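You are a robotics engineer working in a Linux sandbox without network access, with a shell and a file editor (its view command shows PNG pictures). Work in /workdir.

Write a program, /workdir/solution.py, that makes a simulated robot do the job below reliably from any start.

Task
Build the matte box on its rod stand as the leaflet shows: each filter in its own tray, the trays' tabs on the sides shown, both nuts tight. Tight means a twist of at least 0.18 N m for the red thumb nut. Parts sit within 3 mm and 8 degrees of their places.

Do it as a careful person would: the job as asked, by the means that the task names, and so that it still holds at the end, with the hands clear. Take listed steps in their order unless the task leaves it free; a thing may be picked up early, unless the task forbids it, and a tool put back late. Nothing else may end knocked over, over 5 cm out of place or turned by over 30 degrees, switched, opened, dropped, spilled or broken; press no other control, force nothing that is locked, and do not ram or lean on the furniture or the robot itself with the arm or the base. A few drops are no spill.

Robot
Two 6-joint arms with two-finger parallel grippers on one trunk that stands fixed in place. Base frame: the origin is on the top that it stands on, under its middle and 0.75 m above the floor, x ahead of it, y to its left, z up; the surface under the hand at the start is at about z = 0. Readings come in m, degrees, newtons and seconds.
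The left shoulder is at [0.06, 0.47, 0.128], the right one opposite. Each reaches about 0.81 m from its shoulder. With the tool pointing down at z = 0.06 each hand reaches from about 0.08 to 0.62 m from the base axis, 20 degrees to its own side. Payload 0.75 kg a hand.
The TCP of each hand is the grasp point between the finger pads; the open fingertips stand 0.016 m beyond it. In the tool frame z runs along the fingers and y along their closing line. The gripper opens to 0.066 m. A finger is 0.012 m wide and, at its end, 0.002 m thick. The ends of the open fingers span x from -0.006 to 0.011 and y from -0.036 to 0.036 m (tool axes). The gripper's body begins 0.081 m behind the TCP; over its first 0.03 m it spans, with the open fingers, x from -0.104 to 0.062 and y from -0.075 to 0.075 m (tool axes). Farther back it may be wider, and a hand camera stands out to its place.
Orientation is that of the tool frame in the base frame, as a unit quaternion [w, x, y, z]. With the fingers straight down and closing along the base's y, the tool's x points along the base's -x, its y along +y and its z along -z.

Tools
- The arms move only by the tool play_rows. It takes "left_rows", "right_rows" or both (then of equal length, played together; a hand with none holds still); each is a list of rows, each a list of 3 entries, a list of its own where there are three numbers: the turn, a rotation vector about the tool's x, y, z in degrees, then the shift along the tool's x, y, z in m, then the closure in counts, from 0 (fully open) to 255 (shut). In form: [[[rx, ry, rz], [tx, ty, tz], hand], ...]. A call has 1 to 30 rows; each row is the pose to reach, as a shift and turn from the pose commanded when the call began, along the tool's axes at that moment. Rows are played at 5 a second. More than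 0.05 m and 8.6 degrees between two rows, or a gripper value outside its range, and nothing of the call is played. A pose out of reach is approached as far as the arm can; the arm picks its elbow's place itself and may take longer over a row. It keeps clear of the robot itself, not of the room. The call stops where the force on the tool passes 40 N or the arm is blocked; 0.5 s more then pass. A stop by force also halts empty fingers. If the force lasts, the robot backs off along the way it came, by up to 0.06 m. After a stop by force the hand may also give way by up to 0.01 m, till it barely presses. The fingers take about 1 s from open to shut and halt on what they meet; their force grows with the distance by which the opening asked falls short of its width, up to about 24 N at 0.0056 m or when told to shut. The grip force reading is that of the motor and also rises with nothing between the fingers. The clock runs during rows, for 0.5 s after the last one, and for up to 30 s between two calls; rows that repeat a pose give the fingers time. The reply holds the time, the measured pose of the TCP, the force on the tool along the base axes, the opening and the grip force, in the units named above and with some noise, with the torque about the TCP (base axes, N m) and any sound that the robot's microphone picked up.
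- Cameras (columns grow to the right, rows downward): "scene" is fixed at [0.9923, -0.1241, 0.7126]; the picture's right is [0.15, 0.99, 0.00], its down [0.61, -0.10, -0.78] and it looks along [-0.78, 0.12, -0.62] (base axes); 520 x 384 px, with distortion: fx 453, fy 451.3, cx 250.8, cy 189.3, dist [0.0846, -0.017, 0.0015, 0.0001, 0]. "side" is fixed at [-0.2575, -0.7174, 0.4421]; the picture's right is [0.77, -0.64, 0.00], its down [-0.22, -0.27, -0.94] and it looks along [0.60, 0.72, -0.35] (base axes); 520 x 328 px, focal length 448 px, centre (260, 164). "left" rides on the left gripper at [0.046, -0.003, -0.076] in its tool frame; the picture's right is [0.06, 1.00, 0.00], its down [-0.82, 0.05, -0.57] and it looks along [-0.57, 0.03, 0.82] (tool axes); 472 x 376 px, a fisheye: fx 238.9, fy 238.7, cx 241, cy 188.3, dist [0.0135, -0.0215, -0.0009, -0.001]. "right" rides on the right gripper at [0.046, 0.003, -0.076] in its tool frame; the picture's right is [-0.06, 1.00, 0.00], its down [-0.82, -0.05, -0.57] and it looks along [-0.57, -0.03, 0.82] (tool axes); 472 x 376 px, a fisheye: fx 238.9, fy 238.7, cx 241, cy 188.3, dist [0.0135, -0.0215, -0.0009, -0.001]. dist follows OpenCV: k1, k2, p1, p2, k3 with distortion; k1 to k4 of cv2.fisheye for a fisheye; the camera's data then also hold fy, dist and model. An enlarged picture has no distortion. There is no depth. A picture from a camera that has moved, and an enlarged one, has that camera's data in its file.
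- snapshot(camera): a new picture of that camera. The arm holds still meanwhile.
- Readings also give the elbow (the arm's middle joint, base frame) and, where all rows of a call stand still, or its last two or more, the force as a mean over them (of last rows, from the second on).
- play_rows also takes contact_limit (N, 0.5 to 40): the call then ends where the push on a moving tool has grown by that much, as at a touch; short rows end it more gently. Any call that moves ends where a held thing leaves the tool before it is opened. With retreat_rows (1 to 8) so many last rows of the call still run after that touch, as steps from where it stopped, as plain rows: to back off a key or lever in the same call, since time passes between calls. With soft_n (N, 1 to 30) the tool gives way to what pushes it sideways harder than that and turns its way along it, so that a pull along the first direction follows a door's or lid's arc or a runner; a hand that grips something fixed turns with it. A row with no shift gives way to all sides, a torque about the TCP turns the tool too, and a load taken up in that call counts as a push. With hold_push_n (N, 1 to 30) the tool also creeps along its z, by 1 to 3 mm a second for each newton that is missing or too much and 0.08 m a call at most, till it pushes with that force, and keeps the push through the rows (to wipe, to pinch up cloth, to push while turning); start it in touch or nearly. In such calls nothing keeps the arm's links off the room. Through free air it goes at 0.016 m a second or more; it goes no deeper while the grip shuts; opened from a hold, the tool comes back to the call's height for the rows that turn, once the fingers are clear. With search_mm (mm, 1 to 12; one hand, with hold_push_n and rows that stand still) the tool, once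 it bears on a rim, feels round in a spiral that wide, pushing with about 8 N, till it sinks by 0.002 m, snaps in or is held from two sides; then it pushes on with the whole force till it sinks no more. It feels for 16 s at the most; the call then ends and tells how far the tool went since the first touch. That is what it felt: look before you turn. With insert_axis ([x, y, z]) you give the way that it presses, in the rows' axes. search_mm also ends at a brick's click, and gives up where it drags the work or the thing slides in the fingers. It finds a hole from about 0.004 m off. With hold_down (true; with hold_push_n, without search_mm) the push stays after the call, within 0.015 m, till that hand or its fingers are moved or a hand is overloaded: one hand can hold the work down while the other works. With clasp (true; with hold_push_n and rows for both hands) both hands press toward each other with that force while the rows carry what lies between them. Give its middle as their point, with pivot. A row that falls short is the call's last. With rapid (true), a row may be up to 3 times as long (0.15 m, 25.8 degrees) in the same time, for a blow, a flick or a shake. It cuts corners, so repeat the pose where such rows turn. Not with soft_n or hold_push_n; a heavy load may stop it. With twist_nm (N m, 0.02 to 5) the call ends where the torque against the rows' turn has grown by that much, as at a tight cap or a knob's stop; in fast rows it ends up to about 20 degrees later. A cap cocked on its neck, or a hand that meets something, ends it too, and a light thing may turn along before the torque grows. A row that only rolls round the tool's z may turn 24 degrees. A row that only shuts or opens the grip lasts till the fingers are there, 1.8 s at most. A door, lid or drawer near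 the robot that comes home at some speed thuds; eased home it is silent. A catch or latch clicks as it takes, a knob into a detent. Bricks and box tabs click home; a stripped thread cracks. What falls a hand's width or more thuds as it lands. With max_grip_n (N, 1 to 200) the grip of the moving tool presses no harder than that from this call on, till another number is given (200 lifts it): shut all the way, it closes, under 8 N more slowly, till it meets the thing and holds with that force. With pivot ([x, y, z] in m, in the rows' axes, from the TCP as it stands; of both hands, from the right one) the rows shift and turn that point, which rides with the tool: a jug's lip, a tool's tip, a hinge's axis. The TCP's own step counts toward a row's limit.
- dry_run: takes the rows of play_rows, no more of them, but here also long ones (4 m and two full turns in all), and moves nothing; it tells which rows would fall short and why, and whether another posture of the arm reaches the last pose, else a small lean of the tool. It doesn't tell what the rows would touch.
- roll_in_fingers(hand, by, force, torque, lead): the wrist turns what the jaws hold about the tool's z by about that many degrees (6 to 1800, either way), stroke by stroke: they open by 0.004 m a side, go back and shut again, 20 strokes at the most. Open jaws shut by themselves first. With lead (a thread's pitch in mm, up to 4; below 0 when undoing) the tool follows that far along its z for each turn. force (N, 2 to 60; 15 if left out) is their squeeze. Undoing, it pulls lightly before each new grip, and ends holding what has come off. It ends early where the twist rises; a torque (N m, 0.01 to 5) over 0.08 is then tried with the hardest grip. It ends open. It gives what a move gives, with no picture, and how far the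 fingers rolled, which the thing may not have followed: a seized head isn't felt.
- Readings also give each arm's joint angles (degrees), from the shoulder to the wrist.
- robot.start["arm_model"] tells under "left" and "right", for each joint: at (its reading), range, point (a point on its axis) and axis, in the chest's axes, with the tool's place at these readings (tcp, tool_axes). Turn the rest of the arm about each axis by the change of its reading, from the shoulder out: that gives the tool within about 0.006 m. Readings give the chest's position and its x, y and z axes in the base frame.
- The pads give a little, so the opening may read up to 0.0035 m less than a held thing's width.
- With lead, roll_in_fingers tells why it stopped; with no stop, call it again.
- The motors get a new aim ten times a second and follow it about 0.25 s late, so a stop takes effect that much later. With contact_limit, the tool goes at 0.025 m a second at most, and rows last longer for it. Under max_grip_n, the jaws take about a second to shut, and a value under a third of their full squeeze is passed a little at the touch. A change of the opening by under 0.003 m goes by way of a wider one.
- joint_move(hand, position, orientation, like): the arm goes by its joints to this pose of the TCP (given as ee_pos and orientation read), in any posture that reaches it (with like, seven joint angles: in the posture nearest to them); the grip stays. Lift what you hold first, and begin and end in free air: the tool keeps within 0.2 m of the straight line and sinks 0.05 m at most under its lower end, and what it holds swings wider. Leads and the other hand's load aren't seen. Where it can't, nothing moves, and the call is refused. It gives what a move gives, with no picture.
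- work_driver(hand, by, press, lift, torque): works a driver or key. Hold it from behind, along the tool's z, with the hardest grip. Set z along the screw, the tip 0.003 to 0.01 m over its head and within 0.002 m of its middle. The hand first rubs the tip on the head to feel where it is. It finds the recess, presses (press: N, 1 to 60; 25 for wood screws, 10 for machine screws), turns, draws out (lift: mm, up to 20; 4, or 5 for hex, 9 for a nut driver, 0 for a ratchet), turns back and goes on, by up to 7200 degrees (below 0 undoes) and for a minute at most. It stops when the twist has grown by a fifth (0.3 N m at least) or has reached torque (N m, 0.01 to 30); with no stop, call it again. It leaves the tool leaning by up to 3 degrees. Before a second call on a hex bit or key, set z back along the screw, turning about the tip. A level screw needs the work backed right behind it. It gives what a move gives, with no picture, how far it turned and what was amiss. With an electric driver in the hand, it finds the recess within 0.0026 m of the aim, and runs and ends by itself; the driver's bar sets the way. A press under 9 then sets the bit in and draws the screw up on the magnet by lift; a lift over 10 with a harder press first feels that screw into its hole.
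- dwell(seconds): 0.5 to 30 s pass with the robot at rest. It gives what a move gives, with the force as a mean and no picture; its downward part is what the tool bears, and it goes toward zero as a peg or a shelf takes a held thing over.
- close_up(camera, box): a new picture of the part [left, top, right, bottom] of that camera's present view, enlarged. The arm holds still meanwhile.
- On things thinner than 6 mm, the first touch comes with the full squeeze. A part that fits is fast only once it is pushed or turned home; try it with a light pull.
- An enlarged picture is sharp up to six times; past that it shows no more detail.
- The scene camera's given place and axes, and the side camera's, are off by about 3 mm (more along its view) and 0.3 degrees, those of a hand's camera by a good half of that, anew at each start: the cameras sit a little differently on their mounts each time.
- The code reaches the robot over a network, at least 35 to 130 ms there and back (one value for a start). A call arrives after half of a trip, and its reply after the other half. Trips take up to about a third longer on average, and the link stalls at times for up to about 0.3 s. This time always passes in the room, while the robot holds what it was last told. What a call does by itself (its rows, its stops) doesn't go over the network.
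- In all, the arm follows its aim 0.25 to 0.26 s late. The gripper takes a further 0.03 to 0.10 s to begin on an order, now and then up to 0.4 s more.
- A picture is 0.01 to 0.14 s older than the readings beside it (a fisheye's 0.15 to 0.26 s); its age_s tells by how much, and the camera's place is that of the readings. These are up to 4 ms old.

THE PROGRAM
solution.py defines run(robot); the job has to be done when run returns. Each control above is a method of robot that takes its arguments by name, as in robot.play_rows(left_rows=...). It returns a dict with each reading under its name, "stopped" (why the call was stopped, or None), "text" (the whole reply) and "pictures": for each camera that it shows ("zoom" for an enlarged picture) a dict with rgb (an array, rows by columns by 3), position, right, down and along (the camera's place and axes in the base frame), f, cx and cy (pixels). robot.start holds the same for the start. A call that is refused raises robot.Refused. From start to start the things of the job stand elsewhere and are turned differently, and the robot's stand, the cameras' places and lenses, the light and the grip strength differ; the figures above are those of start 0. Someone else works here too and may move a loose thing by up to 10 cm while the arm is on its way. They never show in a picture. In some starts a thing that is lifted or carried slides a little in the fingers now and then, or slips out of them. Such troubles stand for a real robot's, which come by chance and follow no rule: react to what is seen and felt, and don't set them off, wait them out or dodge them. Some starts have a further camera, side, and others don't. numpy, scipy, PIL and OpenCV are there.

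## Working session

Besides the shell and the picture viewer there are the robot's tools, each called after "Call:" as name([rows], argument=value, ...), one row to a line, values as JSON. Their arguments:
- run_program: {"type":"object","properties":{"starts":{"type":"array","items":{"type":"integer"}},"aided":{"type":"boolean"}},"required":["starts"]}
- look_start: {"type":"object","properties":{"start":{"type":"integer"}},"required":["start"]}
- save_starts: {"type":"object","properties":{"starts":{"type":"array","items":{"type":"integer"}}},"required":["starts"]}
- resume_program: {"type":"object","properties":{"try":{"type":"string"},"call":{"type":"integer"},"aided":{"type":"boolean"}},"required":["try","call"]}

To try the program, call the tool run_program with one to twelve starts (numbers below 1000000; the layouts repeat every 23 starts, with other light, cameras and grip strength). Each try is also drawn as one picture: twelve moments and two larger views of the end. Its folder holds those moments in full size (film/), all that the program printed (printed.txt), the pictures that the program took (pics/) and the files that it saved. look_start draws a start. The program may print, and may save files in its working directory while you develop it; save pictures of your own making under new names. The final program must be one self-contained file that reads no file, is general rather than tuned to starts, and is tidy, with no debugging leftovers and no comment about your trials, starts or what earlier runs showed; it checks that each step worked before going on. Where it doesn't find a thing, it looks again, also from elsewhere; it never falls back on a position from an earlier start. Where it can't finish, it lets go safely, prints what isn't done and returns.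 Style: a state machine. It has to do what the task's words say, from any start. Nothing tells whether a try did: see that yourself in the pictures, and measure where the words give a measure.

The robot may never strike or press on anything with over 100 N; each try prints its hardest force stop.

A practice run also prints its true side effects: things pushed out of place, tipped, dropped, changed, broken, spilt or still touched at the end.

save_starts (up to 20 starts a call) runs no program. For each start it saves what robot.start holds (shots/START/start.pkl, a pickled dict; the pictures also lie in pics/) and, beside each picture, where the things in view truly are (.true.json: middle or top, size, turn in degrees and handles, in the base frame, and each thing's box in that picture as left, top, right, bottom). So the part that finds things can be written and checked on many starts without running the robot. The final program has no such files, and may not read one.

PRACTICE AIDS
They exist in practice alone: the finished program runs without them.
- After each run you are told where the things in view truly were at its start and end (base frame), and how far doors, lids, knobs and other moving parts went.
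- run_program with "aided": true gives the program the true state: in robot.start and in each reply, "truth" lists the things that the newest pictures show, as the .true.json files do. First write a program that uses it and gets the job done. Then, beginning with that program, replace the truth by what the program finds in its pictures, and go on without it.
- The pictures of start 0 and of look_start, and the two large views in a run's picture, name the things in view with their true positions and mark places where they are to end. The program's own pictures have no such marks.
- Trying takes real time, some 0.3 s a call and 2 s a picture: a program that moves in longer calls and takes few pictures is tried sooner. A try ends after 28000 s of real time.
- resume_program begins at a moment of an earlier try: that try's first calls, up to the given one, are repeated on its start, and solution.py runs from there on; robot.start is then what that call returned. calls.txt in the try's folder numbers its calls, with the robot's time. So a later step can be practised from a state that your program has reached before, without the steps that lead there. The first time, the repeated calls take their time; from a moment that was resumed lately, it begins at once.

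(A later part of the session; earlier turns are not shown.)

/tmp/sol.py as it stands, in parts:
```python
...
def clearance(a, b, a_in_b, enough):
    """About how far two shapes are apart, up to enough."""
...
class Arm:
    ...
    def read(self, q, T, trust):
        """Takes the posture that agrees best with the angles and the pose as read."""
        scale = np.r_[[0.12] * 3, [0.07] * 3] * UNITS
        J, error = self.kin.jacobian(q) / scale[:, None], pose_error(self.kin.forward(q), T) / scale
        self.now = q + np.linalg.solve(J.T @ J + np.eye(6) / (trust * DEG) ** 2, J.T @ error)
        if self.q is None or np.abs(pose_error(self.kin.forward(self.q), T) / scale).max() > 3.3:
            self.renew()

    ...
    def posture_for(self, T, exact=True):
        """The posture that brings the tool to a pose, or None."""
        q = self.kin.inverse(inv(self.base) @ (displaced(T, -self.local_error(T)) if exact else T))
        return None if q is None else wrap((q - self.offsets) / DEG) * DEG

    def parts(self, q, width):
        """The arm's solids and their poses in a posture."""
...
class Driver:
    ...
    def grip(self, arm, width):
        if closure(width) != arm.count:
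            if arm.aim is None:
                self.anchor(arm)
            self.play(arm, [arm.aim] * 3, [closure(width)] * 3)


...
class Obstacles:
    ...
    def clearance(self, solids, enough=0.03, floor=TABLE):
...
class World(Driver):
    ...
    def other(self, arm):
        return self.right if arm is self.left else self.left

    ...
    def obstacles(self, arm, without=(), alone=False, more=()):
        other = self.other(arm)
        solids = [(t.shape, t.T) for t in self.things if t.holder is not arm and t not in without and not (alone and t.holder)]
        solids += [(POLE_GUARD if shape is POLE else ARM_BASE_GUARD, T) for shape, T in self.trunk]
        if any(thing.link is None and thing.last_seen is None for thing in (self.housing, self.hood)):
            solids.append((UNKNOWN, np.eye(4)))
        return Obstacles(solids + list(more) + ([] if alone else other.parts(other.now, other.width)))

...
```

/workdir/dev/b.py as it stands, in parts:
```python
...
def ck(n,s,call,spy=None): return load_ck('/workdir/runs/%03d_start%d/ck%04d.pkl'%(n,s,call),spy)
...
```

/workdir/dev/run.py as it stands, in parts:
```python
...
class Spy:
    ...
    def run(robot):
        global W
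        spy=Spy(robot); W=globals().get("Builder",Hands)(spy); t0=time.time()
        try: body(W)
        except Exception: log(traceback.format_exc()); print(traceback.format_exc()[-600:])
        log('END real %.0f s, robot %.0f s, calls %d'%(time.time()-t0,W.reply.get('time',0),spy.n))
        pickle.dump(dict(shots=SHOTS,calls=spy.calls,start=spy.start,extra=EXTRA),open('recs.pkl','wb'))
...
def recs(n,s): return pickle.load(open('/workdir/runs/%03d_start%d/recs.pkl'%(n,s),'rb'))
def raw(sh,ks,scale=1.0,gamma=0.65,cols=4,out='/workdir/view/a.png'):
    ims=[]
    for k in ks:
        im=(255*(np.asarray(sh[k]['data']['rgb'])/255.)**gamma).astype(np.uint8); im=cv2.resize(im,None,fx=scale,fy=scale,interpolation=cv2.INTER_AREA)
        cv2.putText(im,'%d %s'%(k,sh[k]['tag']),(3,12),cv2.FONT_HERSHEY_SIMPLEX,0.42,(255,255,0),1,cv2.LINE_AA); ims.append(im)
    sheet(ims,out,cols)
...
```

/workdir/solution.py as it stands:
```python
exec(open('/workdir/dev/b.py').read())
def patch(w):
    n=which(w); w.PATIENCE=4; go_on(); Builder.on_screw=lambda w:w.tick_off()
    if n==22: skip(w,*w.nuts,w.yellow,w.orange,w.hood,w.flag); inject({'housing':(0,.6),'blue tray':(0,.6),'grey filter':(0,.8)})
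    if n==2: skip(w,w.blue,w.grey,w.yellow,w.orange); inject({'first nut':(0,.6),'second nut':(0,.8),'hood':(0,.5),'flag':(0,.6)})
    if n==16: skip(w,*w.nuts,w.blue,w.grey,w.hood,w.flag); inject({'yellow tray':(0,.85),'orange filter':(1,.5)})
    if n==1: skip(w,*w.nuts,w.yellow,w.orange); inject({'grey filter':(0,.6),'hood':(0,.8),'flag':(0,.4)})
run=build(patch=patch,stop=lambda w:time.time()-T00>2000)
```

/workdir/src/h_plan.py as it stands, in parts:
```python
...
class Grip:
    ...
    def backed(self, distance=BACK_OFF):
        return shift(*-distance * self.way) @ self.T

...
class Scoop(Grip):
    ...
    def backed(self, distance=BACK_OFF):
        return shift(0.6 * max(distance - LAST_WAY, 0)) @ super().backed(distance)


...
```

Call:
run_program(starts=[22,2,16,1], aided=true)

```text
start 22: the program ran to its end; ended at 939 s after 330 calls; force stops 0; side effects: none; picture: runs/034_start22/film.png
truly, at the start (base frame, m): filter housing middle [0.479, 0.234, 0.064], turned 166.0 degrees; blue filter tray middle [0.206, 0.08, 0.076], turned -90.0 degrees; yellow filter tray middle [0.184, 0.138, 0.076], turned 90.0 degrees; grey square filter middle [0.195, 0.242, 0.061], turned -90.0 degrees; orange square filter middle [0.195, 0.192, 0.061], turned -90.0 degrees; lens hood middle [0.24, -0.387, 0.072], turned 0.0 degrees; top flag middle [0.365, -0.342, 0.035], turned -90.0 degrees; red thumb nut middle [0.264, 0.28, 0.012], turned 23.0 degrees; red thumb nut middle [0.106, -0.321, 0.018], turned -68.0 degrees; rod stand middle [0.245, -0.075, 0.042], turned -90.0 degrees; matte box kit board middle [0.355, -0.07, 0.024], turned -90.0 degrees; matte box leaflet middle [0.516, -0.07, 0.144], turned -90.0 degrees
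truly, at the end (base frame, m): filter housing middle [0.245, -0.058, 0.104], turned -90.0 degrees; blue filter tray middle [0.257, -0.076, 0.122], turned -90.0 degrees; yellow filter tray middle [0.184, 0.138, 0.076], turned 90.0 degrees; grey square filter middle [0.246, -0.076, 0.113], turned -90.0 degrees; orange square filter middle [0.195, 0.192, 0.061], turned -90.0 degrees; lens hood middle [0.24, -0.387, 0.072], turned 0.0 degrees; top flag middle [0.365, -0.342, 0.035], turned -90.0 degrees; red thumb nut middle [0.264, 0.28, 0.012], turned 22.0 degrees; red thumb nut middle [0.106, -0.321, 0.018], turned -68.0 degrees
The matte box is built.

start 2: the program ran to its end; ended at 1051 s after 458 calls; force stops 0; side effects: none; picture: runs/034_start2/film.png
truly, at the start (base frame, m): filter housing middle [0.456, 0.271, 0.059], turned -81.0 degrees; blue filter tray middle [0.306, 0.03, 0.076], turned -90.0 degrees; yellow filter tray middle [0.284, 0.088, 0.076], turned 90.0 degrees; grey square filter middle [0.295, 0.192, 0.061], turned -90.0 degrees; orange square filter middle [0.295, 0.142, 0.061], turned -90.0 degrees; lens hood middle [0.155, -0.272, 0.069], turned -126.0 degrees; top flag middle [0.366, -0.38, 0.018], turned -48.0 degrees; red thumb nut middle [0.236, -0.377, 0.018], turned -173.0 degrees; red thumb nut middle [0.439, -0.108, 0.018], turned 33.0 degrees; rod stand middle [0.345, -0.125, 0.042], turned -90.0 degrees; matte box kit board middle [0.455, -0.12, 0.024], turned -90.0 degrees; matte box leaflet middle [0.616, -0.12, 0.144], turned -90.0 degrees
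truly, at the end (base frame, m): filter housing middle [0.344, -0.108, 0.104], turned -91.0 degrees; blue filter tray middle [0.306, 0.03, 0.076], turned -90.0 degrees; yellow filter tray middle [0.284, 0.088, 0.076], turned 90.0 degrees; grey square filter middle [0.295, 0.192, 0.061], turned -90.0 degrees; orange square filter middle [0.295, 0.142, 0.061], turned -90.0 degrees; lens hood middle [0.342, -0.181, 0.118], turned -91.0 degrees; top flag middle [0.342, -0.222, 0.185], turned -91.0 degrees; red thumb nut middle [0.341, -0.194, 0.029], turned 72.0 degrees; red thumb nut middle [0.317, -0.075, 0.07], turned 164.0 degrees
Stopped: the first nut isn't where it was. Not done: first nut, second nut, hood, flag.
The matte box is built.

start 16: the program ran to its end; ended at 1144 s after 261 calls; force stops 0; side effects: matte tray yellow is still touched; picture: runs/034_start16/film.png
truly, at the start (base frame, m): filter housing middle [0.473, 0.276, 0.064], turned -131.0 degrees; blue filter tray middle [0.306, 0.08, 0.076], turned -90.0 degrees; yellow filter tray middle [0.284, 0.138, 0.076], turned 90.0 degrees; grey square filter middle [0.295, 0.242, 0.061], turned -90.0 degrees; orange square filter middle [0.295, 0.192, 0.061], turned -90.0 degrees; lens hood middle [0.264, -0.363, 0.072], turned -156.0 degrees; top flag middle [0.502, -0.409, 0.024], turned 156.0 degrees; red thumb nut middle [0.418, 0.168, 0.018], turned -166.0 degrees; red thumb nut middle [0.451, -0.087, 0.018], turned 113.0 degrees; rod stand middle [0.345, -0.075, 0.042], turned -90.0 degrees; matte box kit board middle [0.455, -0.07, 0.024], turned -90.0 degrees; matte box leaflet middle [0.616, -0.07, 0.144], turned -90.0 degrees
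truly, at the end (base frame, m): filter housing middle [0.346, -0.057, 0.104], turned -90.0 degrees; blue filter tray middle [0.306, 0.08, 0.076], turned -90.0 degrees; yellow filter tray middle [0.256, 0.003, 0.229], turned -120.0 degrees; grey square filter middle [0.295, 0.242, 0.061], turned -90.0 degrees; orange square filter middle [0.295, 0.192, 0.061], turned -90.0 degrees; lens hood middle [0.264, -0.363, 0.072], turned -156.0 degrees; top flag middle [0.502, -0.409, 0.024], turned 156.0 degrees; red thumb nut middle [0.418, 0.168, 0.018], turned -166.0 degrees; red thumb nut middle [0.451, -0.087, 0.018], turned 113.0 degrees; rod stand middle [0.345, -0.075, 0.042], turned -90.0 degrees; matte box kit board middle [0.455, -0.07, 0.024], turned -90.0 degrees; matte box leaflet middle [0.616, -0.07, 0.144], turned -90.0 degrees

start 1: the program ran to its end; ended at 901 s after 401 calls; force stops 0; side effects: none; picture: runs/034_start1/film.png
truly, at the start (base frame, m): filter housing middle [0.431, 0.291, 0.062], turned 137.0 degrees; blue filter tray middle [0.256, 0.08, 0.076], turned -90.0 degrees; yellow filter tray middle [0.234, 0.138, 0.076], turned 90.0 degrees; grey square filter middle [0.245, 0.242, 0.061], turned -90.0 degrees; orange square filter middle [0.245, 0.192, 0.061], turned -90.0 degrees; lens hood middle [0.183, -0.308, 0.072], turned 167.0 degrees; top flag middle [0.44, -0.404, 0.027], turned 72.0 degrees; red thumb nut middle [0.38, -0.103, 0.018], turned -100.0 degrees; red thumb nut middle [0.383, -0.019, 0.018], turned -116.0 degrees; rod stand middle [0.295, -0.075, 0.042], turned -90.0 degrees; matte box kit board middle [0.405, -0.07, 0.024], turned -90.0 degrees; matte box leaflet middle [0.566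, -0.07, 0.144], turned -90.0 degrees
truly, at the end (base frame, m): filter housing middle [0.294, -0.056, 0.104], turned -90.0 degrees; blue filter tray middle [0.305, -0.075, 0.122], turned -90.0 degrees; yellow filter tray middle [0.234, 0.138, 0.076], turned 90.0 degrees; grey square filter middle [0.295, -0.075, 0.113], turned 90.0 degrees; orange square filter middle [0.245, 0.195, 0.061], turned -90.0 degrees; lens hood middle [0.295, -0.13, 0.118], turned -90.0 degrees; top flag middle [0.295, -0.171, 0.185], turned -90.0 degrees; red thumb nut middle [0.38, -0.103, 0.018], turned -100.0 degrees; red thumb nut middle [0.383, -0.019, 0.018], turned -116.0 degrees
The matte box is built.
```

```bash
cd /workdir && python3 build.py && for s in 22 2 16 1; do echo "=========== $s"; grep -E "SETBACK|Trace|Error|END|STOPPED|INJECT|GIVE|  leg |  found |check|== (SHOVE|SURVEY|PUT|PUSH|FINI)" runs/034_start$s/log.txt | grep -v "torque grew" | cut -c1-190; done
```

```text
2677 lines
=========== 22
== SURVEY housing #13 t 26 real 45 cpu 9
   found housing 0.73 (125.8 303.1 -1.0 h166 l0.5) TRUE-BELIEF [-1.4  1.2  1. ] yaw 166.0 tilt 0
   found hood 0.76 (-113.0 -316.8 -0.7 h1 l0.8) TRUE-BELIEF [-1.3 -0.6  0.7] yaw 0.0 tilt 0
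   found flag 0.81 (9.9 -271.1 -1.7 h-89 l0.4) TRUE-BELIEF [ 0.2 -0.9  1.7] yaw -90.0 tilt 0
   found first nut 1.0 (-247.6 -250.4 0.0 h0 l0.0) TRUE-BELIEF [-1.4 -0.6 -0. ] yaw -68.0 tilt 0
   found second nut 1.0 (-89.7 348.4 -11.0 h0 l0.0) TRUE-BELIEF [-1.3  1.6  5. ] yaw 23.0 tilt 45
   leg housing rest left lean 36 scoop 0 from (125.4 302.8 0.0 h166 l0.0) merit 12.1 goal (-110.0 -29.0 40.0 h-180 l0.0) 
   INJECT drop housing (-9.8 139.5 177.9 h175 l5.9)
   SETBACK #38 REST the housing slipped out of the fingers
== SURVEY housing #38 t 78 real 121 cpu 22
   found housing 0.74 (-21.7 137.3 20.4 h177 l21.2) TRUE-BELIEF [-0.3  0.5  0.2] yaw 177.0 tilt 21
   leg housing rest left lean -36 scoop 0 from (-21.7 137.3 20.8 h177 l21.2) merit 12.1 goal (-110.0 -29.0 40.0 h0 l0.0) 
   leg housing fit right lean 0 scoop 0 from (-110.0 -29.0 40.0 h0 l0.0) merit 15.0 goal (-110.0 13.0 40.0 h-90 l0.0) 
   # 78 play_rows STOPPED stopped in row 7 (right hand): the held thing left the tool; the commanded pose is now the measured one
   SETBACK #78 TAKE the housing slipped out of the fingers
== SURVEY housing #78 t 222 real 351 cpu 108
   found housing 0.37 (-110.0 -53.2 35.9 h-1 l2.7) TRUE-BELIEF [ -9.6 -70.9 -20.8] yaw 81.0 tilt 22
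   found housing 0.31 (-137.9 -39.2 10.1 h-97 l17.7) TRUE-BELIEF [ 17.8 -71.8   7.4] yaw 79.0 tilt 23
   found housing 0.66 (-121.0 -105.8 18.1 h79 l22.2) TRUE-BELIEF [-1.9 -0.4  0.8] yaw 79.0 tilt 23
   leg housing fit right lean 0 scoop 0 from (-121.0 -105.8 19.0 h79 l22.2) merit 15.0 goal (-110.0 13.0 40.0 h-90 l0.0) 
   check housing [0.44 0.52 0.81 0.47 0.52 0.53] (-109.6 12.2 40.7 h-90 l0.3) TRUE-BELIEF [ 0.4 -0.2 -0.7] yaw -90.0 tilt 0
   leg blue tray fit right lean -24 scoop 0 from (-160.0 150.0 0.0 h-90 l0.0) merit 14.5 goal (-109.7 -6.8 46.0 h-90 l0.3) 
   INJECT drop blue tray (-111.4 46.6 162.0 h-90 l0.6)
   SETBACK #173 FIT the blue tray slipped out of the fingers
== SURVEY blue tray #173 t 582 real 1165 cpu 489
   found blue tray 0.81 (-83.4 63.7 51.4 h-146 l114.0) TRUE-BELIEF [-0.4  0.1  1.1] yaw 55.0 tilt 114
   leg blue tray pass left lean 105 scoop 0 from (-83.4 63.7 53.1 h-146 l114.0) merit 13.0 goal (-109.0 125.4 186.0 h90 l58.5) then lean -12
   check blue tray [ 0.13 -0.86 -0.1  -0.25 -0.86 -0.39] (-110.9 -6.8 45.8 h-90 l0.4) TRUE-BELIEF [0.5 0.6 0.2] yaw -90.0 tilt 0
   leg grey filter pass left lean -45 scoop 0 from (-160.0 312.0 0.0 h-90 l0.0) merit 14.1 goal (-120.0 0.0 170.0 h0 l0.0) then lean -12
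   INJECT drop grey filter (-105.5 85.9 190.4 h-15 l13.3)
   SETBACK #265 PASS the grey filter slipped out of the fingers
== SURVEY grey filter #265 t 797 real 1491 cpu 550
   found grey filter 0.76 (-105.1 172.8 97.6 h9 l170.6) TRUE-BELIEF [-0.   0.9  1.7] yaw -6.0 tilt 90
   leg grey filter fit right lean 24 scoop 0 from (-88.8 173.3 1.3 h-6 l9.4) merit 11.0 goal (-110.8 -6.7 75.5 h-90 l0.4) 
   check grey filter [-0.62 -0.19 -1.55 -0.43 -0.19 -1.73] (-110.4 -5.3 49.6 h-90 l0.7) TRUE-BELIEF [ 0.7 -0.6  2.4] yaw -90.0 tilt 90
== FINISH  #327 t 925 real 1719 cpu 595
END real 1729 s, robot 939 s, calls 330
=========== 2
== SURVEY housing #13 t 28 real 53 cpu 11
   found housing 0.74 (2.1 384.8 -5.4 h-82 l5.7) TRUE-BELIEF [-1.8  0.9  0.6] yaw -81.0 tilt 6
   found hood 0.67 (-296.6 -154.6 -2.4 h-125 l4.6) TRUE-BELIEF [ 1.4  1.3 -0.4] yaw -126.0 tilt 5
   found flag 0.68 (-94.3 -250.8 -14.2 h-49 l28.0) TRUE-BELIEF [-0.3  0.6 -0. ] yaw -48.0 tilt 27
   found first nut 1.0 (-221.7 -254.3 0.0 h0 l0.0) TRUE-BELIEF [ 2.7 -2.7 -0. ] yaw -173.0 tilt 0
   found second nut 1.0 (-15.8 9.7 0.0 h0 l0.0) TRUE-BELIEF [-0.2  2.3 -0. ] yaw 33.0 tilt 0
   leg housing rest left lean 48 scoop 0 from (2.1 384.8 -4.2 h-82 l5.7) merit 5.1 goal (2.0 120.0 0.0 h180 l0.0) 
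   # 38 play_rows STOPPED stopped in row 8 (left hand): the held thing left the tool; the commanded pose is now the measured one
   SETBACK #38 REST the housing slipped out of the fingers
== SURVEY housing #38 t 80 real 131 cpu 27
   found housing 0.74 (104.5 406.9 -6.4 h-69 l5.1) TRUE-BELIEF [-1.5 -0.3  0.6] yaw -69.0 tilt 5
   leg housing rest left lean 48 scoop 0 from (104.5 406.9 -5.8 h-69 l5.1) merit 5.1 goal (2.0 120.0 0.0 h180 l0.0) 
   leg housing rest right lean -48 scoop 0 from (2.0 120.0 0.0 h180 l0.0) merit 11.2 goal (-110.0 -29.0 40.0 h-180 l0.0) 
   SETBACK #79 TAKE the fingers missed the housing
== SURVEY housing #79 t 233 real 377 cpu 112
   leg housing rest right lean 48 scoop 0 from (2.5 122.4 -0.0 h-180 l0.2) merit 11.2 goal (-110.0 -29.0 40.0 h-180 l0.0) 
   leg housing rest right lean 48 scoop 0 from (-6.6 112.9 2.0 h-176 l3.1) merit 11.2 goal (-110.0 -29.0 40.0 h-180 l0.0) 
   leg second nut rest right lean -15 scoop 0 from (-17.5 14.7 0.0 h-3 l0.0) merit 11.8 goal (-198.0 40.0 -0.0 h-180 l0.0) 
   INJECT drop second nut (-199.1 30.4 209.4 h173 l1.9)
   SETBACK #121 REST the second nut slipped out of the fingers
== SURVEY housing #121 t 336 real 511 cpu 142
   found second nut 1.0 (-200.4 32.6 0.0 h0 l0.0) TRUE-BELIEF [ 1.4 -0.6 -0. ] yaw -147.0 tilt 0
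   leg housing fit right lean 0 scoop 0 from (-110.0 -29.0 40.0 h-180 l0.0) merit 15.0 goal (-110.0 13.0 40.0 h-90 l0.0) 
   check housing [-0.56  0.5   0.94 -0.81  0.5   0.72] (-109.8 13.9 40.7 h-90 l0.4) TRUE-BELIEF [ 0.6 -0.6 -0.7] yaw -89.0 tilt 0
   leg first nut fit right lean 15 scoop 0 from (-219.6 -257.1 0.0 h3 l0.0) merit 14.4 goal (-82.4 45.8 53.0 h-135 l0.0) 
   INJECT drop first nut (-112.9 -66.5 195.9 h-86 l14.1)
   SETBACK #186 FIT the first nut slipped out of the fingers
== SURVEY first nut #186 t 452 real 691 cpu 166
   found first nut 0.0 None 
   found first nut 0.0 None 
   found first nut 0.0 None 
   found first nut 0.0 None 
   found first nut 0.0 None 
   found first nut 0.0 None 
   SETBACK #228 SURVEY not all parts were found
== SURVEY first nut #228 t 530 real 808 cpu 182
   found first nut 0.0 None 
   found first nut 0.0 None 
   found first nut 0.0 None 
   found first nut 0.0 None 
   found first nut 1.0 (321.1 139.3 -11.0 h0 l0.0) TRUE-BELIEF [-435.1 -214.3   22. ] yaw 72.0 tilt 0
   SETBACK #263 PLAN the first nut isn't where it was
== SURVEY first nut #263 t 592 real 897 cpu 191
   found first nut 1.0 (350.5 222.8 -11.0 h0 l0.0) TRUE-BELIEF [-464.5 -297.8   22. ] yaw 72.0 tilt 0
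   SETBACK #267 PLAN the first nut isn't where it was
== SURVEY first nut #267 t 598 real 906 cpu 191
   found first nut 1.0 (355.7 214.9 -11.0 h0 l0.0) TRUE-BELIEF [-469.7 -289.9   22. ] yaw 72.0 tilt 0
   SETBACK #271 PLAN the first nut isn't where it was
== FINISH first nut #271 t 604 real 914 cpu 192
   GIVE UP first nut the first nut isn't where it was
   leg second nut fit left lean 25 scoop 0 from (-197.1 33.9 0.0 h-102 l0.0) merit 14.2 goal (-138.4 45.8 53.0 h-150 l0.0) 
   check second nut [0.03 0.54 0.36] (-137.8 45.4 52.4 h-150 l0.4) TRUE-BELIEF [-0.2 -0.4 -0.4] yaw 164.0 tilt 0
   leg hood fit right lean 0 scoop 0 from (-296.6 -154.6 -3.0 h-125 l4.6) merit 15.0 goal (-108.2 -60.8 45.7 h-90 l0.2) 
   INJECT drop hood (-215.6 -114.0 141.2 h-105 l2.0)
   SETBACK #326 FIT the hood slipped out of the fingers
== SURVEY hood #326 t 719 real 1121 cpu 226
   found hood 0.77 (-235.1 -126.4 0.7 h-118 l0.3) TRUE-BELIEF [ 0.9  1.3 -0.7] yaw -118.0 tilt 0
   leg hood fit right lean 0 scoop 0 from (-234.9 -126.3 0.0 h-118 l0.0) merit 15.0 goal (-108.2 -60.8 45.7 h-90 l0.2) 
   check hood [-0.48  0.04  0.14 -0.54  0.04  0.17] (-111.2 -60.7 45.6 h-90 l0.8) TRUE-BELIEF [1.1 0.6 0.4] yaw -90.0 tilt 1
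   leg flag fit right lean 0 scoop 0 from (-94.3 -250.8 -14.5 h-49 l28.0) merit 15.0 goal (-111.2 -102.0 149.8 h-90 l0.8) 
   INJECT drop flag (-125.4 -175.9 157.4 h-75 l8.6)
   SETBACK #402 FIT the flag slipped out of the fingers
== SURVEY flag #402 t 892 real 1404 cpu 295
   found flag 0.73 (-128.5 -181.7 -18.8 h-70 l28.9) TRUE-BELIEF [-1.6  0.6  0.8] yaw -70.0 tilt 29
   leg flag fit right lean 0 scoop 0 from (-128.5 -181.7 -16.9 h-70 l28.9) merit 15.0 goal (-111.2 -102.0 149.8 h-90 l0.8) 
   check flag [-0.46  0.18  0.69 -0.37  0.18  0.56] (-113.3 -100.9 149.9 h-91 l2.3) TRUE-BELIEF [ 0.2 -0.2  0.1] yaw -91.0 tilt 4
== FINISH  #455 t 1034 real 1657 cpu 366
END real 1669 s, robot 1051 s, calls 458
=========== 16
== SURVEY housing #14 t 32 real 56 cpu 10
   found housing 0.74 (19.9 344.0 -2.0 h-132 l0.6) TRUE-BELIEF [-2.1  2.4  2. ] yaw -131.0 tilt 0
   found hood 0.79 (-192.4 -295.4 0.1 h-156 l1.3) TRUE-BELIEF [ 0.6  1.3 -0.1] yaw -156.0 tilt 0
   found flag 0.72 (55.0 -331.7 -11.2 h158 l22.4) TRUE-BELIEF [-2.  -0.4  2.1] yaw 156.0 tilt 26
   found first nut 1.0 (-36.8 233.8 0.0 h0 l0.0) TRUE-BELIEF [-0.2  4.2 -0. ] yaw -166.0 tilt 0
   found second nut 1.0 (-5.2 -15.3 0.0 h0 l0.0) TRUE-BELIEF [ 1.2 -1.7 -0. ] yaw 113.0 tilt 0
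   leg housing fit left lean 48 scoop 0 from (20.1 343.6 0.0 h-132 l0.0) merit 0.5 goal (-110.0 13.0 40.0 h-90 l0.0) 
   check housing [-0.35  0.05  0.33 -0.3   0.05  0.24] (-109.7 13.5 40.3 h-90 l0.1) TRUE-BELIEF [-0.3 -0.5 -0.3] yaw -90.0 tilt 0
   leg yellow tray fit right lean -36 scoop 0 from (-160.0 208.0 0.0 h90 l0.0) merit 14.5 goal (-109.8 -19.4 46.0 h90 l0.1) 
   INJECT drop yellow tray (-121.5 23.7 169.7 h90 l0.8)
   SETBACK #80 FIT the yellow tray slipped out of the fingers
== SURVEY yellow tray #80 t 153 real 255 cpu 38
   found yellow tray 0.47 (-254.3 -10.9 29.6 h49 l71.5) TRUE-BELIEF [14.8 31.4  8.6] yaw 85.0 tilt 84
   found yellow tray 0.0 None 
   found yellow tray 0.0 None 
   found yellow tray 0.53 (-270.6 13.8 57.5 h80 l83.5) TRUE-BELIEF [31.7 -4.4 -2. ] yaw 85.0 tilt 84
   found yellow tray 0.53 (-270.9 17.6 60.5 h83 l84.1) TRUE-BELIEF [32.2 -6.9 -4.3] yaw 85.0 tilt 84
   found yellow tray 0.32 (-269.2 -33.5 12.3 h2 l80.5) TRUE-BELIEF [28.7 37.3 29.9] yaw 85.0 tilt 84
   SETBACK #157 SURVEY not all parts were found
== SURVEY yellow tray #157 t 587 real 1089 cpu 457
   found yellow tray 0.47 (-248.9 12.5 48.7 h80 l75.6) TRUE-BELIEF [ 8.2 -6.7 -2.2] yaw 86.0 tilt 84
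   found yellow tray 0.34 (-264.2 -13.4 50.1 h46 l81.4) TRUE-BELIEF [22.8 15.2  1.2] yaw 86.0 tilt 84
   found yellow tray 0.0 None 
   found yellow tray 0.4 (-258.8 34.2 19.9 h121 l79.1) TRUE-BELIEF [ 26.4  36.8 -23.1] yaw 0.0 tilt 95
   found yellow tray 0.56 (-231.2 76.7 9.8 h165 l95.9) TRUE-BELIEF [-0.4  0.9 -1. ] yaw 0.0 tilt 95
   found yellow tray 0.83 (-232.7 77.2 8.3 h164 l95.6) TRUE-BELIEF [1.1 0.1 0.3] yaw 0.0 tilt 95
   leg yellow tray pass left lean -90 scoop 0 from (-232.7 77.2 8.4 h164 l95.6) merit 13.0 goal (-184.3 119.2 179.1 h-120 l51.0) then lean -12
END real 2018 s, robot 1144 s, calls 261
=========== 1
== SURVEY housing #13 t 27 real 50 cpu 10
   found housing 0.69 (25.4 353.9 -1.4 h136 l6.7) TRUE-BELIEF [ 0.   0.9 -0.2] yaw 137.0 tilt 7
   found hood 0.78 (-223.0 -239.6 0.2 h167 l0.8) TRUE-BELIEF [ 0.2  1.4 -0.2] yaw 167.0 tilt 0
   found flag 0.53 (35.9 -348.4 -31.6 h81 l15.8) TRUE-BELIEF [-5.4  9.6 24.5] yaw 72.0 tilt 22
   found first nut 1.0 (-24.7 -33.9 0.0 h0 l0.0) TRUE-BELIEF [-0.3  0.9 -0. ] yaw -100.0 tilt 0
   found second nut 1.0 (-26.7 51.1 0.0 h0 l0.0) TRUE-BELIEF [ 4.7 -0.1 -0. ] yaw -116.0 tilt 0
   found flag 0.75 (30.6 -332.9 -11.8 h72 l21.4) TRUE-BELIEF [-4.   1.   5.5] yaw 72.0 tilt 22
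   leg housing fit left lean -48 scoop 0 from (25.4 353.9 -1.6 h136 l6.7) merit 5.8 goal (-110.0 13.0 40.0 h-90 l0.0) 
   check housing [-0.06  0.16  0.57 -0.11  0.16  0.42] (-109.3 13.1 40.6 h-90 l0.2) TRUE-BELIEF [-0.9 -0.2 -0.6] yaw -90.0 tilt 0
   leg blue tray fit right lean -24 scoop 0 from (-160.0 150.0 0.0 h-90 l0.0) merit 13.1 goal (-109.2 -5.9 46.1 h-90 l0.2) 
   check blue tray [-0.39  0.05  0.06 -0.35  0.05 -0.22] (-111.5 -4.8 46.1 h-91 l0.3) TRUE-BELIEF [ 0.2 -0.3 -0.1] yaw -91.0 tilt 0
   leg grey filter pass left lean -45 scoop 0 from (-160.0 312.0 0.0 h-90 l0.0) merit 14.1 goal (-200.0 0.0 170.0 h0 l0.0) then lean -12
   INJECT drop grey filter (-164.3 168.2 241.0 h-28 l22.1)
   SETBACK #131 PASS the grey filter slipped out of the fingers
== SURVEY grey filter #131 t 249 real 425 cpu 64
   found grey filter 0.1 (-91.0 203.8 83.0 h132 l136.9) TRUE-BELIEF [-75.3  21.7  18.6] yaw -8.0 tilt 90
   found grey filter 0.79 (-159.1 210.3 19.3 h-8 l27.1) TRUE-BELIEF [-0.5  0.9  1.2] yaw -8.0 tilt 90
   leg grey filter fit right lean -48 scoop 16 from (-129.3 256.6 63.7 h145 l89.9) merit 7.7 goal (-111.4 -4.7 75.6 h-91 l0.3) 
   check grey filter [-0.79  0.49  0.34 -0.91  0.49  0.48] (-110.7 -5.1 51.8 h-90 l0.5) TRUE-BELIEF [0.5 0.4 0.2] yaw 90.0 tilt 180
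   leg hood fit right lean 0 scoop 0 from (-222.2 -239.4 0.0 h167 l0.0) merit 15.0 goal (-111.7 -61.2 45.9 h-90 l0.3) 
   INJECT drop hood (-152.0 -132.3 191.1 h-97 l0.5)
   SETBACK #214 FIT the hood slipped out of the fingers
== SURVEY hood #214 t 454 real 767 cpu 152
   found hood 0.74 (-158.4 -163.7 31.7 h-97 l89.4) TRUE-BELIEF [ 1.   1.2 -0.3] yaw 21.0 tilt 90
   leg hood pass right lean 90 scoop 0 from (-158.4 -163.7 32.0 h-97 l90.0) merit 12.7 goal (-120.0 140.0 159.0 h60 l0.0) then lean -12
   leg hood fit right lean 0 scoop 0 from (-218.0 40.0 0.0 h0 l0.0) merit 15.0 goal (-111.7 -61.2 45.9 h-90 l0.3) 
   check hood [-0.24  0.03  0.11 -0.33  0.03  0.13] (-112.7 -59.7 45.6 h-90 l0.7) TRUE-BELIEF [1.4 0.5 0.4] yaw -90.0 tilt 1
   leg flag fit right lean 0 scoop 0 from (30.6 -332.9 -6.1 h72 l21.4) merit 15.0 goal (-112.5 -100.8 149.9 h-90 l0.7) 
   INJECT drop flag (-51.7 -245.2 135.9 h140 l15.1)
   SETBACK #332 FIT the flag slipped out of the fingers
== SURVEY flag #332 t 732 real 1231 cpu 240
   found flag 0.79 (-48.6 -250.7 -15.5 h124 l28.7) TRUE-BELIEF [-0.2  0.7 -0.5] yaw 123.0 tilt 28
   leg flag fit right lean 0 scoop 0 from (-48.6 -250.7 -15.6 h124 l28.7) merit 15.0 goal (-112.5 -100.8 149.9 h-90 l0.7) 
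   check flag [-0.17  0.39  0.67 -0.12  0.39  0.56] (-110.8 -99.8 150.3 h-90 l2.1) TRUE-BELIEF [ 0.6 -0.3 -0.3] yaw -90.0 tilt 4
== FINISH  #398 t 885 real 1501 cpu 302
END real 1512 s, robot 901 s, calls 401
```

```bash
cd /workdir && grep -n -A40 "INJECT drop yellow" runs/034_start16/log.txt | cut -c1-150 | head -70; echo; grep -n -B8 -A12 "fingers missed" runs/034_start2/log.txt | cut -c1-210
python3 - <<'E'
exec(open('dev/run.py').read())
sh=recs(34,16)['shots']; ks=[k for k,s in enumerate(sh) if s['tag']=='scan' and k>20][:12]; raw(sh,ks,0.8,0.8,4); print(ks)
E
```

```text
43:   INJECT drop yellow tray (-121.5 23.7 169.7 h90 l0.8)
44-   # 76 SOUND heard: thud
45-   SETBACK #80 FIT the yellow tray slipped out of the fingers
46-== RECOVER yellow tray #80 t 153 real 255 cpu 38
47-== SURVEY yellow tray #80 t 153 real 255 cpu 38
48-   scan #83 left pic 30 (0.77, 388)
49-   scan #87 right pic 31 (0.71, 365)
50-   scan #89 right pic 32 (0.68, 253)
51-   scan #91 right pic 33 (0.73, 135)
52-   scan #94 right pic 34 (0.67, 299)
53-   found yellow tray 0.47 (-254.3 -10.9 29.6 h49 l71.5) TRUE-BELIEF [14.8 31.4  8.6] yaw 85.0 tilt 84
54-   scan #96 right pic 35 (0.75, 269)
55-   scan #98 left pic 36 (0.78, 492)
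56-   found yellow tray 0.0 None 
57-   scan #100 right pic 37 (0.7, 437)
58-   scan #103 left pic 38 (0.7, 324)
59-   scan #105 left pic 39 (0.7, 347)
60-   scan #107 right pic 40 (0.68, 267)
61-   scan #110 right pic 41 (0.76, 225)
62-   scan #113 left pic 42 (0.72, 106)
63-   found yellow tray 0.0 None 
64-   scan #115 right pic 43 (0.66, 253)
65-   scan #117 left pic 44 (0.72, 349)
66-   scan #119 right pic 45 (0.66, 100)
67-   scan #121 left pic 46 (0.75, 363)
68-   scan #124 left pic 47 (0.71, 229)
69-   scan #126 left pic 48 (0.75, 139)
70-   scan #129 right pic 49 (0.85, 214)
71-   scan #132 left pic 50 (0.77, 100)
72-   found yellow tray 0.53 (-270.6 13.8 57.5 h80 l83.5) TRUE-BELIEF [31.7 -4.4 -2. ] yaw 85.0 tilt 84
73-   scan #134 right pic 51 (0.71, 230)
74-   scan #136 right pic 52 (0.67, 70)
75-   scan #138 right pic 53 (0.6, 213)
76-   scan #141 right pic 54 (0.74, 169)
77-   scan #144 right pic 55 (0.65, 301)
78-   found yellow tray 0.53 (-270.9 17.6 60.5 h83 l84.1) TRUE-BELIEF [32.2 -6.9 -4.3] yaw 85.0 tilt 84
79-   scan #146 left pic 56 (0.79, 379)
80-   scan #148 right pic 57 (0.66, 218)
81-   scan #150 right pic 58 (0.72, 392)
82-   scan #152 right pic 59 (0.62, 251)
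83-   scan #154 right pic 60 (0.76, 250)

42-   measure housing #64 pics 19-20 l0.70/105 merit 0.73>0.78 moved [ 0.   6.7 -4.1  4.5 -0.1 -0. ] sd 0.17 0.17  
43-   reach #66 [ 0.16 -1.51  0.97 -0.58  0.06  0.22] [ 0.48 -0.48  0.29 -0.16 -0.14  0.07]
44-== PLAN housing #68 t 201 real 335 cpu 107
45-   leg housing rest right lean -48 scoop 0 from (2.0 120.0 0.0 h180 l0.0) merit 11.2 goal (-110.0 -29.0 40.0 h-180 l0.0) 
46-== TAKE housing #68 t 201 real 336 cpu 108
47-   measure housing #72 pics 21-22 r0.58/250 merit 0.82>0.84 moved [-0.5 -2.4 -0.   0.2  0.   0.1] sd 0.28 0.15  TRUE-BELIEF [ 0.5 -0.6  0. ] yaw -180.0 tilt 0
48-   reach #76 [ -9.04   7.98 -12.85  -0.9    1.27   0.66] [-17.96  11.96 -18.44  -1.35   1.59   1.97]
49-   reach again #78 [-7.97  7.49  8.61  0.62 -0.42  1.38]
50:   SETBACK #79 TAKE the fingers missed the housing
51-== RECOVER housing #79 t 233 real 377 cpu 112
52-== SURVEY housing #79 t 233 real 377 cpu 112
53-== PLAN housing #79 t 233 real 377 cpu 112
54-   leg housing rest right lean 48 scoop 0 from (2.5 122.4 -0.0 h-180 l0.2) merit 11.2 goal (-110.0 -29.0 40.0 h-180 l0.0) 
55-== TAKE housing #79 t 233 real 378 cpu 114
56-   measure housing #86 pics 23-24 r0.68/245 merit 0.51>0.53 moved [ 9.2  9.5  2.   2.8 -0.5  3.4] sd 0.41 0.18  TRUE-BELIEF [-2.7 -2.7 -1.9] yaw 179.0 tilt 0
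57-== PLAN housing #86 t 250 real 401 cpu 118
58-   leg housing rest right lean 48 scoop 0 from (-6.6 112.9 2.0 h-176 l3.1) merit 11.2 goal (-110.0 -29.0 40.0 h-180 l0.0) 
59-== TAKE housing #86 t 250 real 404 cpu 119
60-   measure housing #89 pics 25-26 r0.69/297 merit 0.65>0.60 moved [ 2.   0.7  1.2  1.1  0.6 -3.1] sd 0.36 0.13  TRUE-BELIEF [-0.1 -3.  -3.2] yaw 179.0 tilt 0
61-   reach #93 [ 0.23  0.81 -2.36 -0.11  0.15 -0.28] [-0.38  0.79 -1.01  0.27  0.33  0.06]
62-   gripped #94 4.3 30.6 [-0.42 -0.41 -1.84 -0.16  0.4   0.03]
[30, 31, 32, 33, 34, 35, 36, 37, 38, 39, 40, 41]
```

View /workdir/view/a.png

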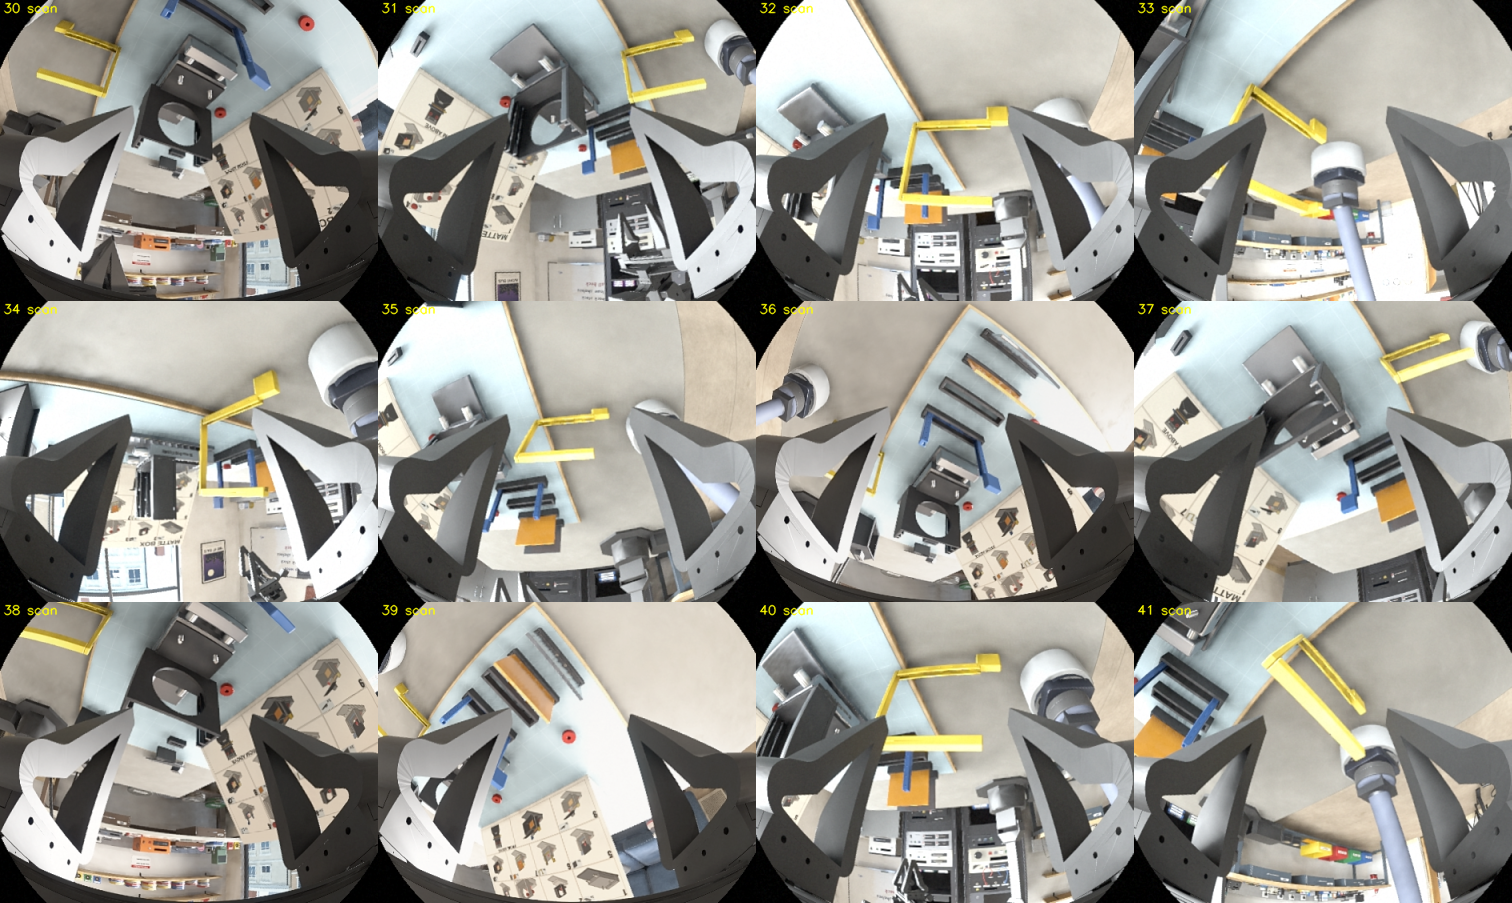

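```bash
cd /workdir && cat > dev/t1.py <<'E'
exec(open('/workdir/dev/b.py').read())
w=ck(34,2,68); R=recs(34,2); l=w.leg; arm=l.arm; o=w.other(arm)
for k in range(68,80):
    n,kw,r=R['calls'][k]
    if 'left_width' in r: print(k+1,n,[x for x in kw if 'rows' in x or x=='hand'],r['right_ft_force'],r['left_ft_force'],r['left_ee_pos'],r['right_ee_pos'],r['right_joint angles'])
for back in (0.04,0.022,0):
    q=arm.posture_for(l.start.T@l.grip.backed(back)); P=arm.parts(q,l.grip.opening)
    print(back,'other',[round(Obstacles(o.parts(o.now,o.width)).clearance([p],0.1)/MM) for p in P],'things',[round(l.start.obstacles.clearance([p],0.1)/MM) for p in P],'housing',[round(Obstacles([(HOUSING,l.start.T)]).clearance([p],0.1)/MM) for p in P],(q/DEG).round())
E
python3 dev/t1.py
```

```text
69 play_rows ['right_rows'] [-7.1, -5.7, -0.6] [0.8, -1.6, -0.7] [0.4462, -0.0001, 0.141] [0.4456, -0.0095, 0.1362] [38.8, 31.5, 0.0, 75.0, 49.8, 50.4, 103.4]
70 play_rows ['right_rows'] [-0.9, -0.2, -0.6] [1.1, -1.0, -0.1] [0.4462, -0.0001, 0.1411] [0.4458, -0.0094, 0.1358] [38.8, 31.6, 0.0, 74.8, 49.7, 50.5, 103.4]
73 play_rows ['right_rows'] [-0.2, 0.1, 0.0] [1.6, -1.1, -0.4] [0.4463, 0.0001, 0.1419] [0.4465, -0.0093, 0.1357] [38.8, 31.6, 0.0, 74.8, 49.4, 50.3, 103.7]
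74 play_rows ['right_rows'] [2.0, -0.5, 2.3] [1.1, -0.8, 1.0] [0.4492, 0.0025, 0.1415] [0.4494, -0.0072, 0.1357] [38.8, 32.5, 0.0, 73.2, 48.6, 51.1, 104.5]
75 play_rows ['right_rows'] [-6.7, -11.2, 5.8] [2.0, 4.0, -3.7] [0.4565, 0.0113, 0.1385] [0.4564, 0.0013, 0.1322] [39.0, 34.5, 0.0, 70.8, 49.3, 50.3, 104.7]
76 play_rows ['right_rows'] [-2.0, -13.9, 12.2] [0.0, 9.5, -3.6] [0.4663, 0.0232, 0.1323] [0.4654, 0.0136, 0.123] [39.7, 37.4, 0.0, 67.7, 49.1, 48.7, 106.0]
77 play_rows ['right_rows'] [9.1, 1.8, 6.9] [-1.1, 6.7, -3.0] [0.4577, 0.0146, 0.1334] [0.4569, 0.0055, 0.1221] [39.5, 35.5, 0.0, 70.7, 49.1, 49.2, 105.9]
78 play_rows ['right_rows'] [2.9, -5.4, 3.0] [-2.2, 5.4, -2.8] [0.456, 0.0125, 0.1347] [0.4556, 0.0181, 0.096] [40.7, 39.4, 0.0, 68.4, 48.7, 48.4, 106.5]
79 play_rows ['right_rows'] [0.9, 1.3, -3.3] [-1.1, 0.1, -1.4] [0.4421, -0.0024, 0.1385] [0.4395, -0.0022, 0.0995] [39.9, 35.4, 0.0, 74.1, 48.7, 50.3, 105.4]
80 play_rows ['right_rows'] [0.9, 1.0, -2.4] [1.0, -1.2, -1.2] [0.4433, -0.0014, 0.139] [0.4394, -0.0025, 0.1004] [39.8, 35.3, 0.0, 74.1, 48.7, 50.5, 105.4]
0.04 other [-3, -3, 46, 69, 77] things [39, 69, 52, 100, -24] housing [13, 13, 45, 91, 77] [ 39.  32.  74.  49.  51. 104.]
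0.022 other [-4, -4, 29, 57, 77] things [30, 70, 41, 100, -27] housing [13, 13, 32, 80, 77] [ 40.  35.  72.  49.  49. 105.]
0 other [-6, -5, 9, 46, 76] things [29, 67, 32, 100, -32] housing [7, 14, 14, 68, 76] [ 41.  38.  70.  49.  48. 105.]
```

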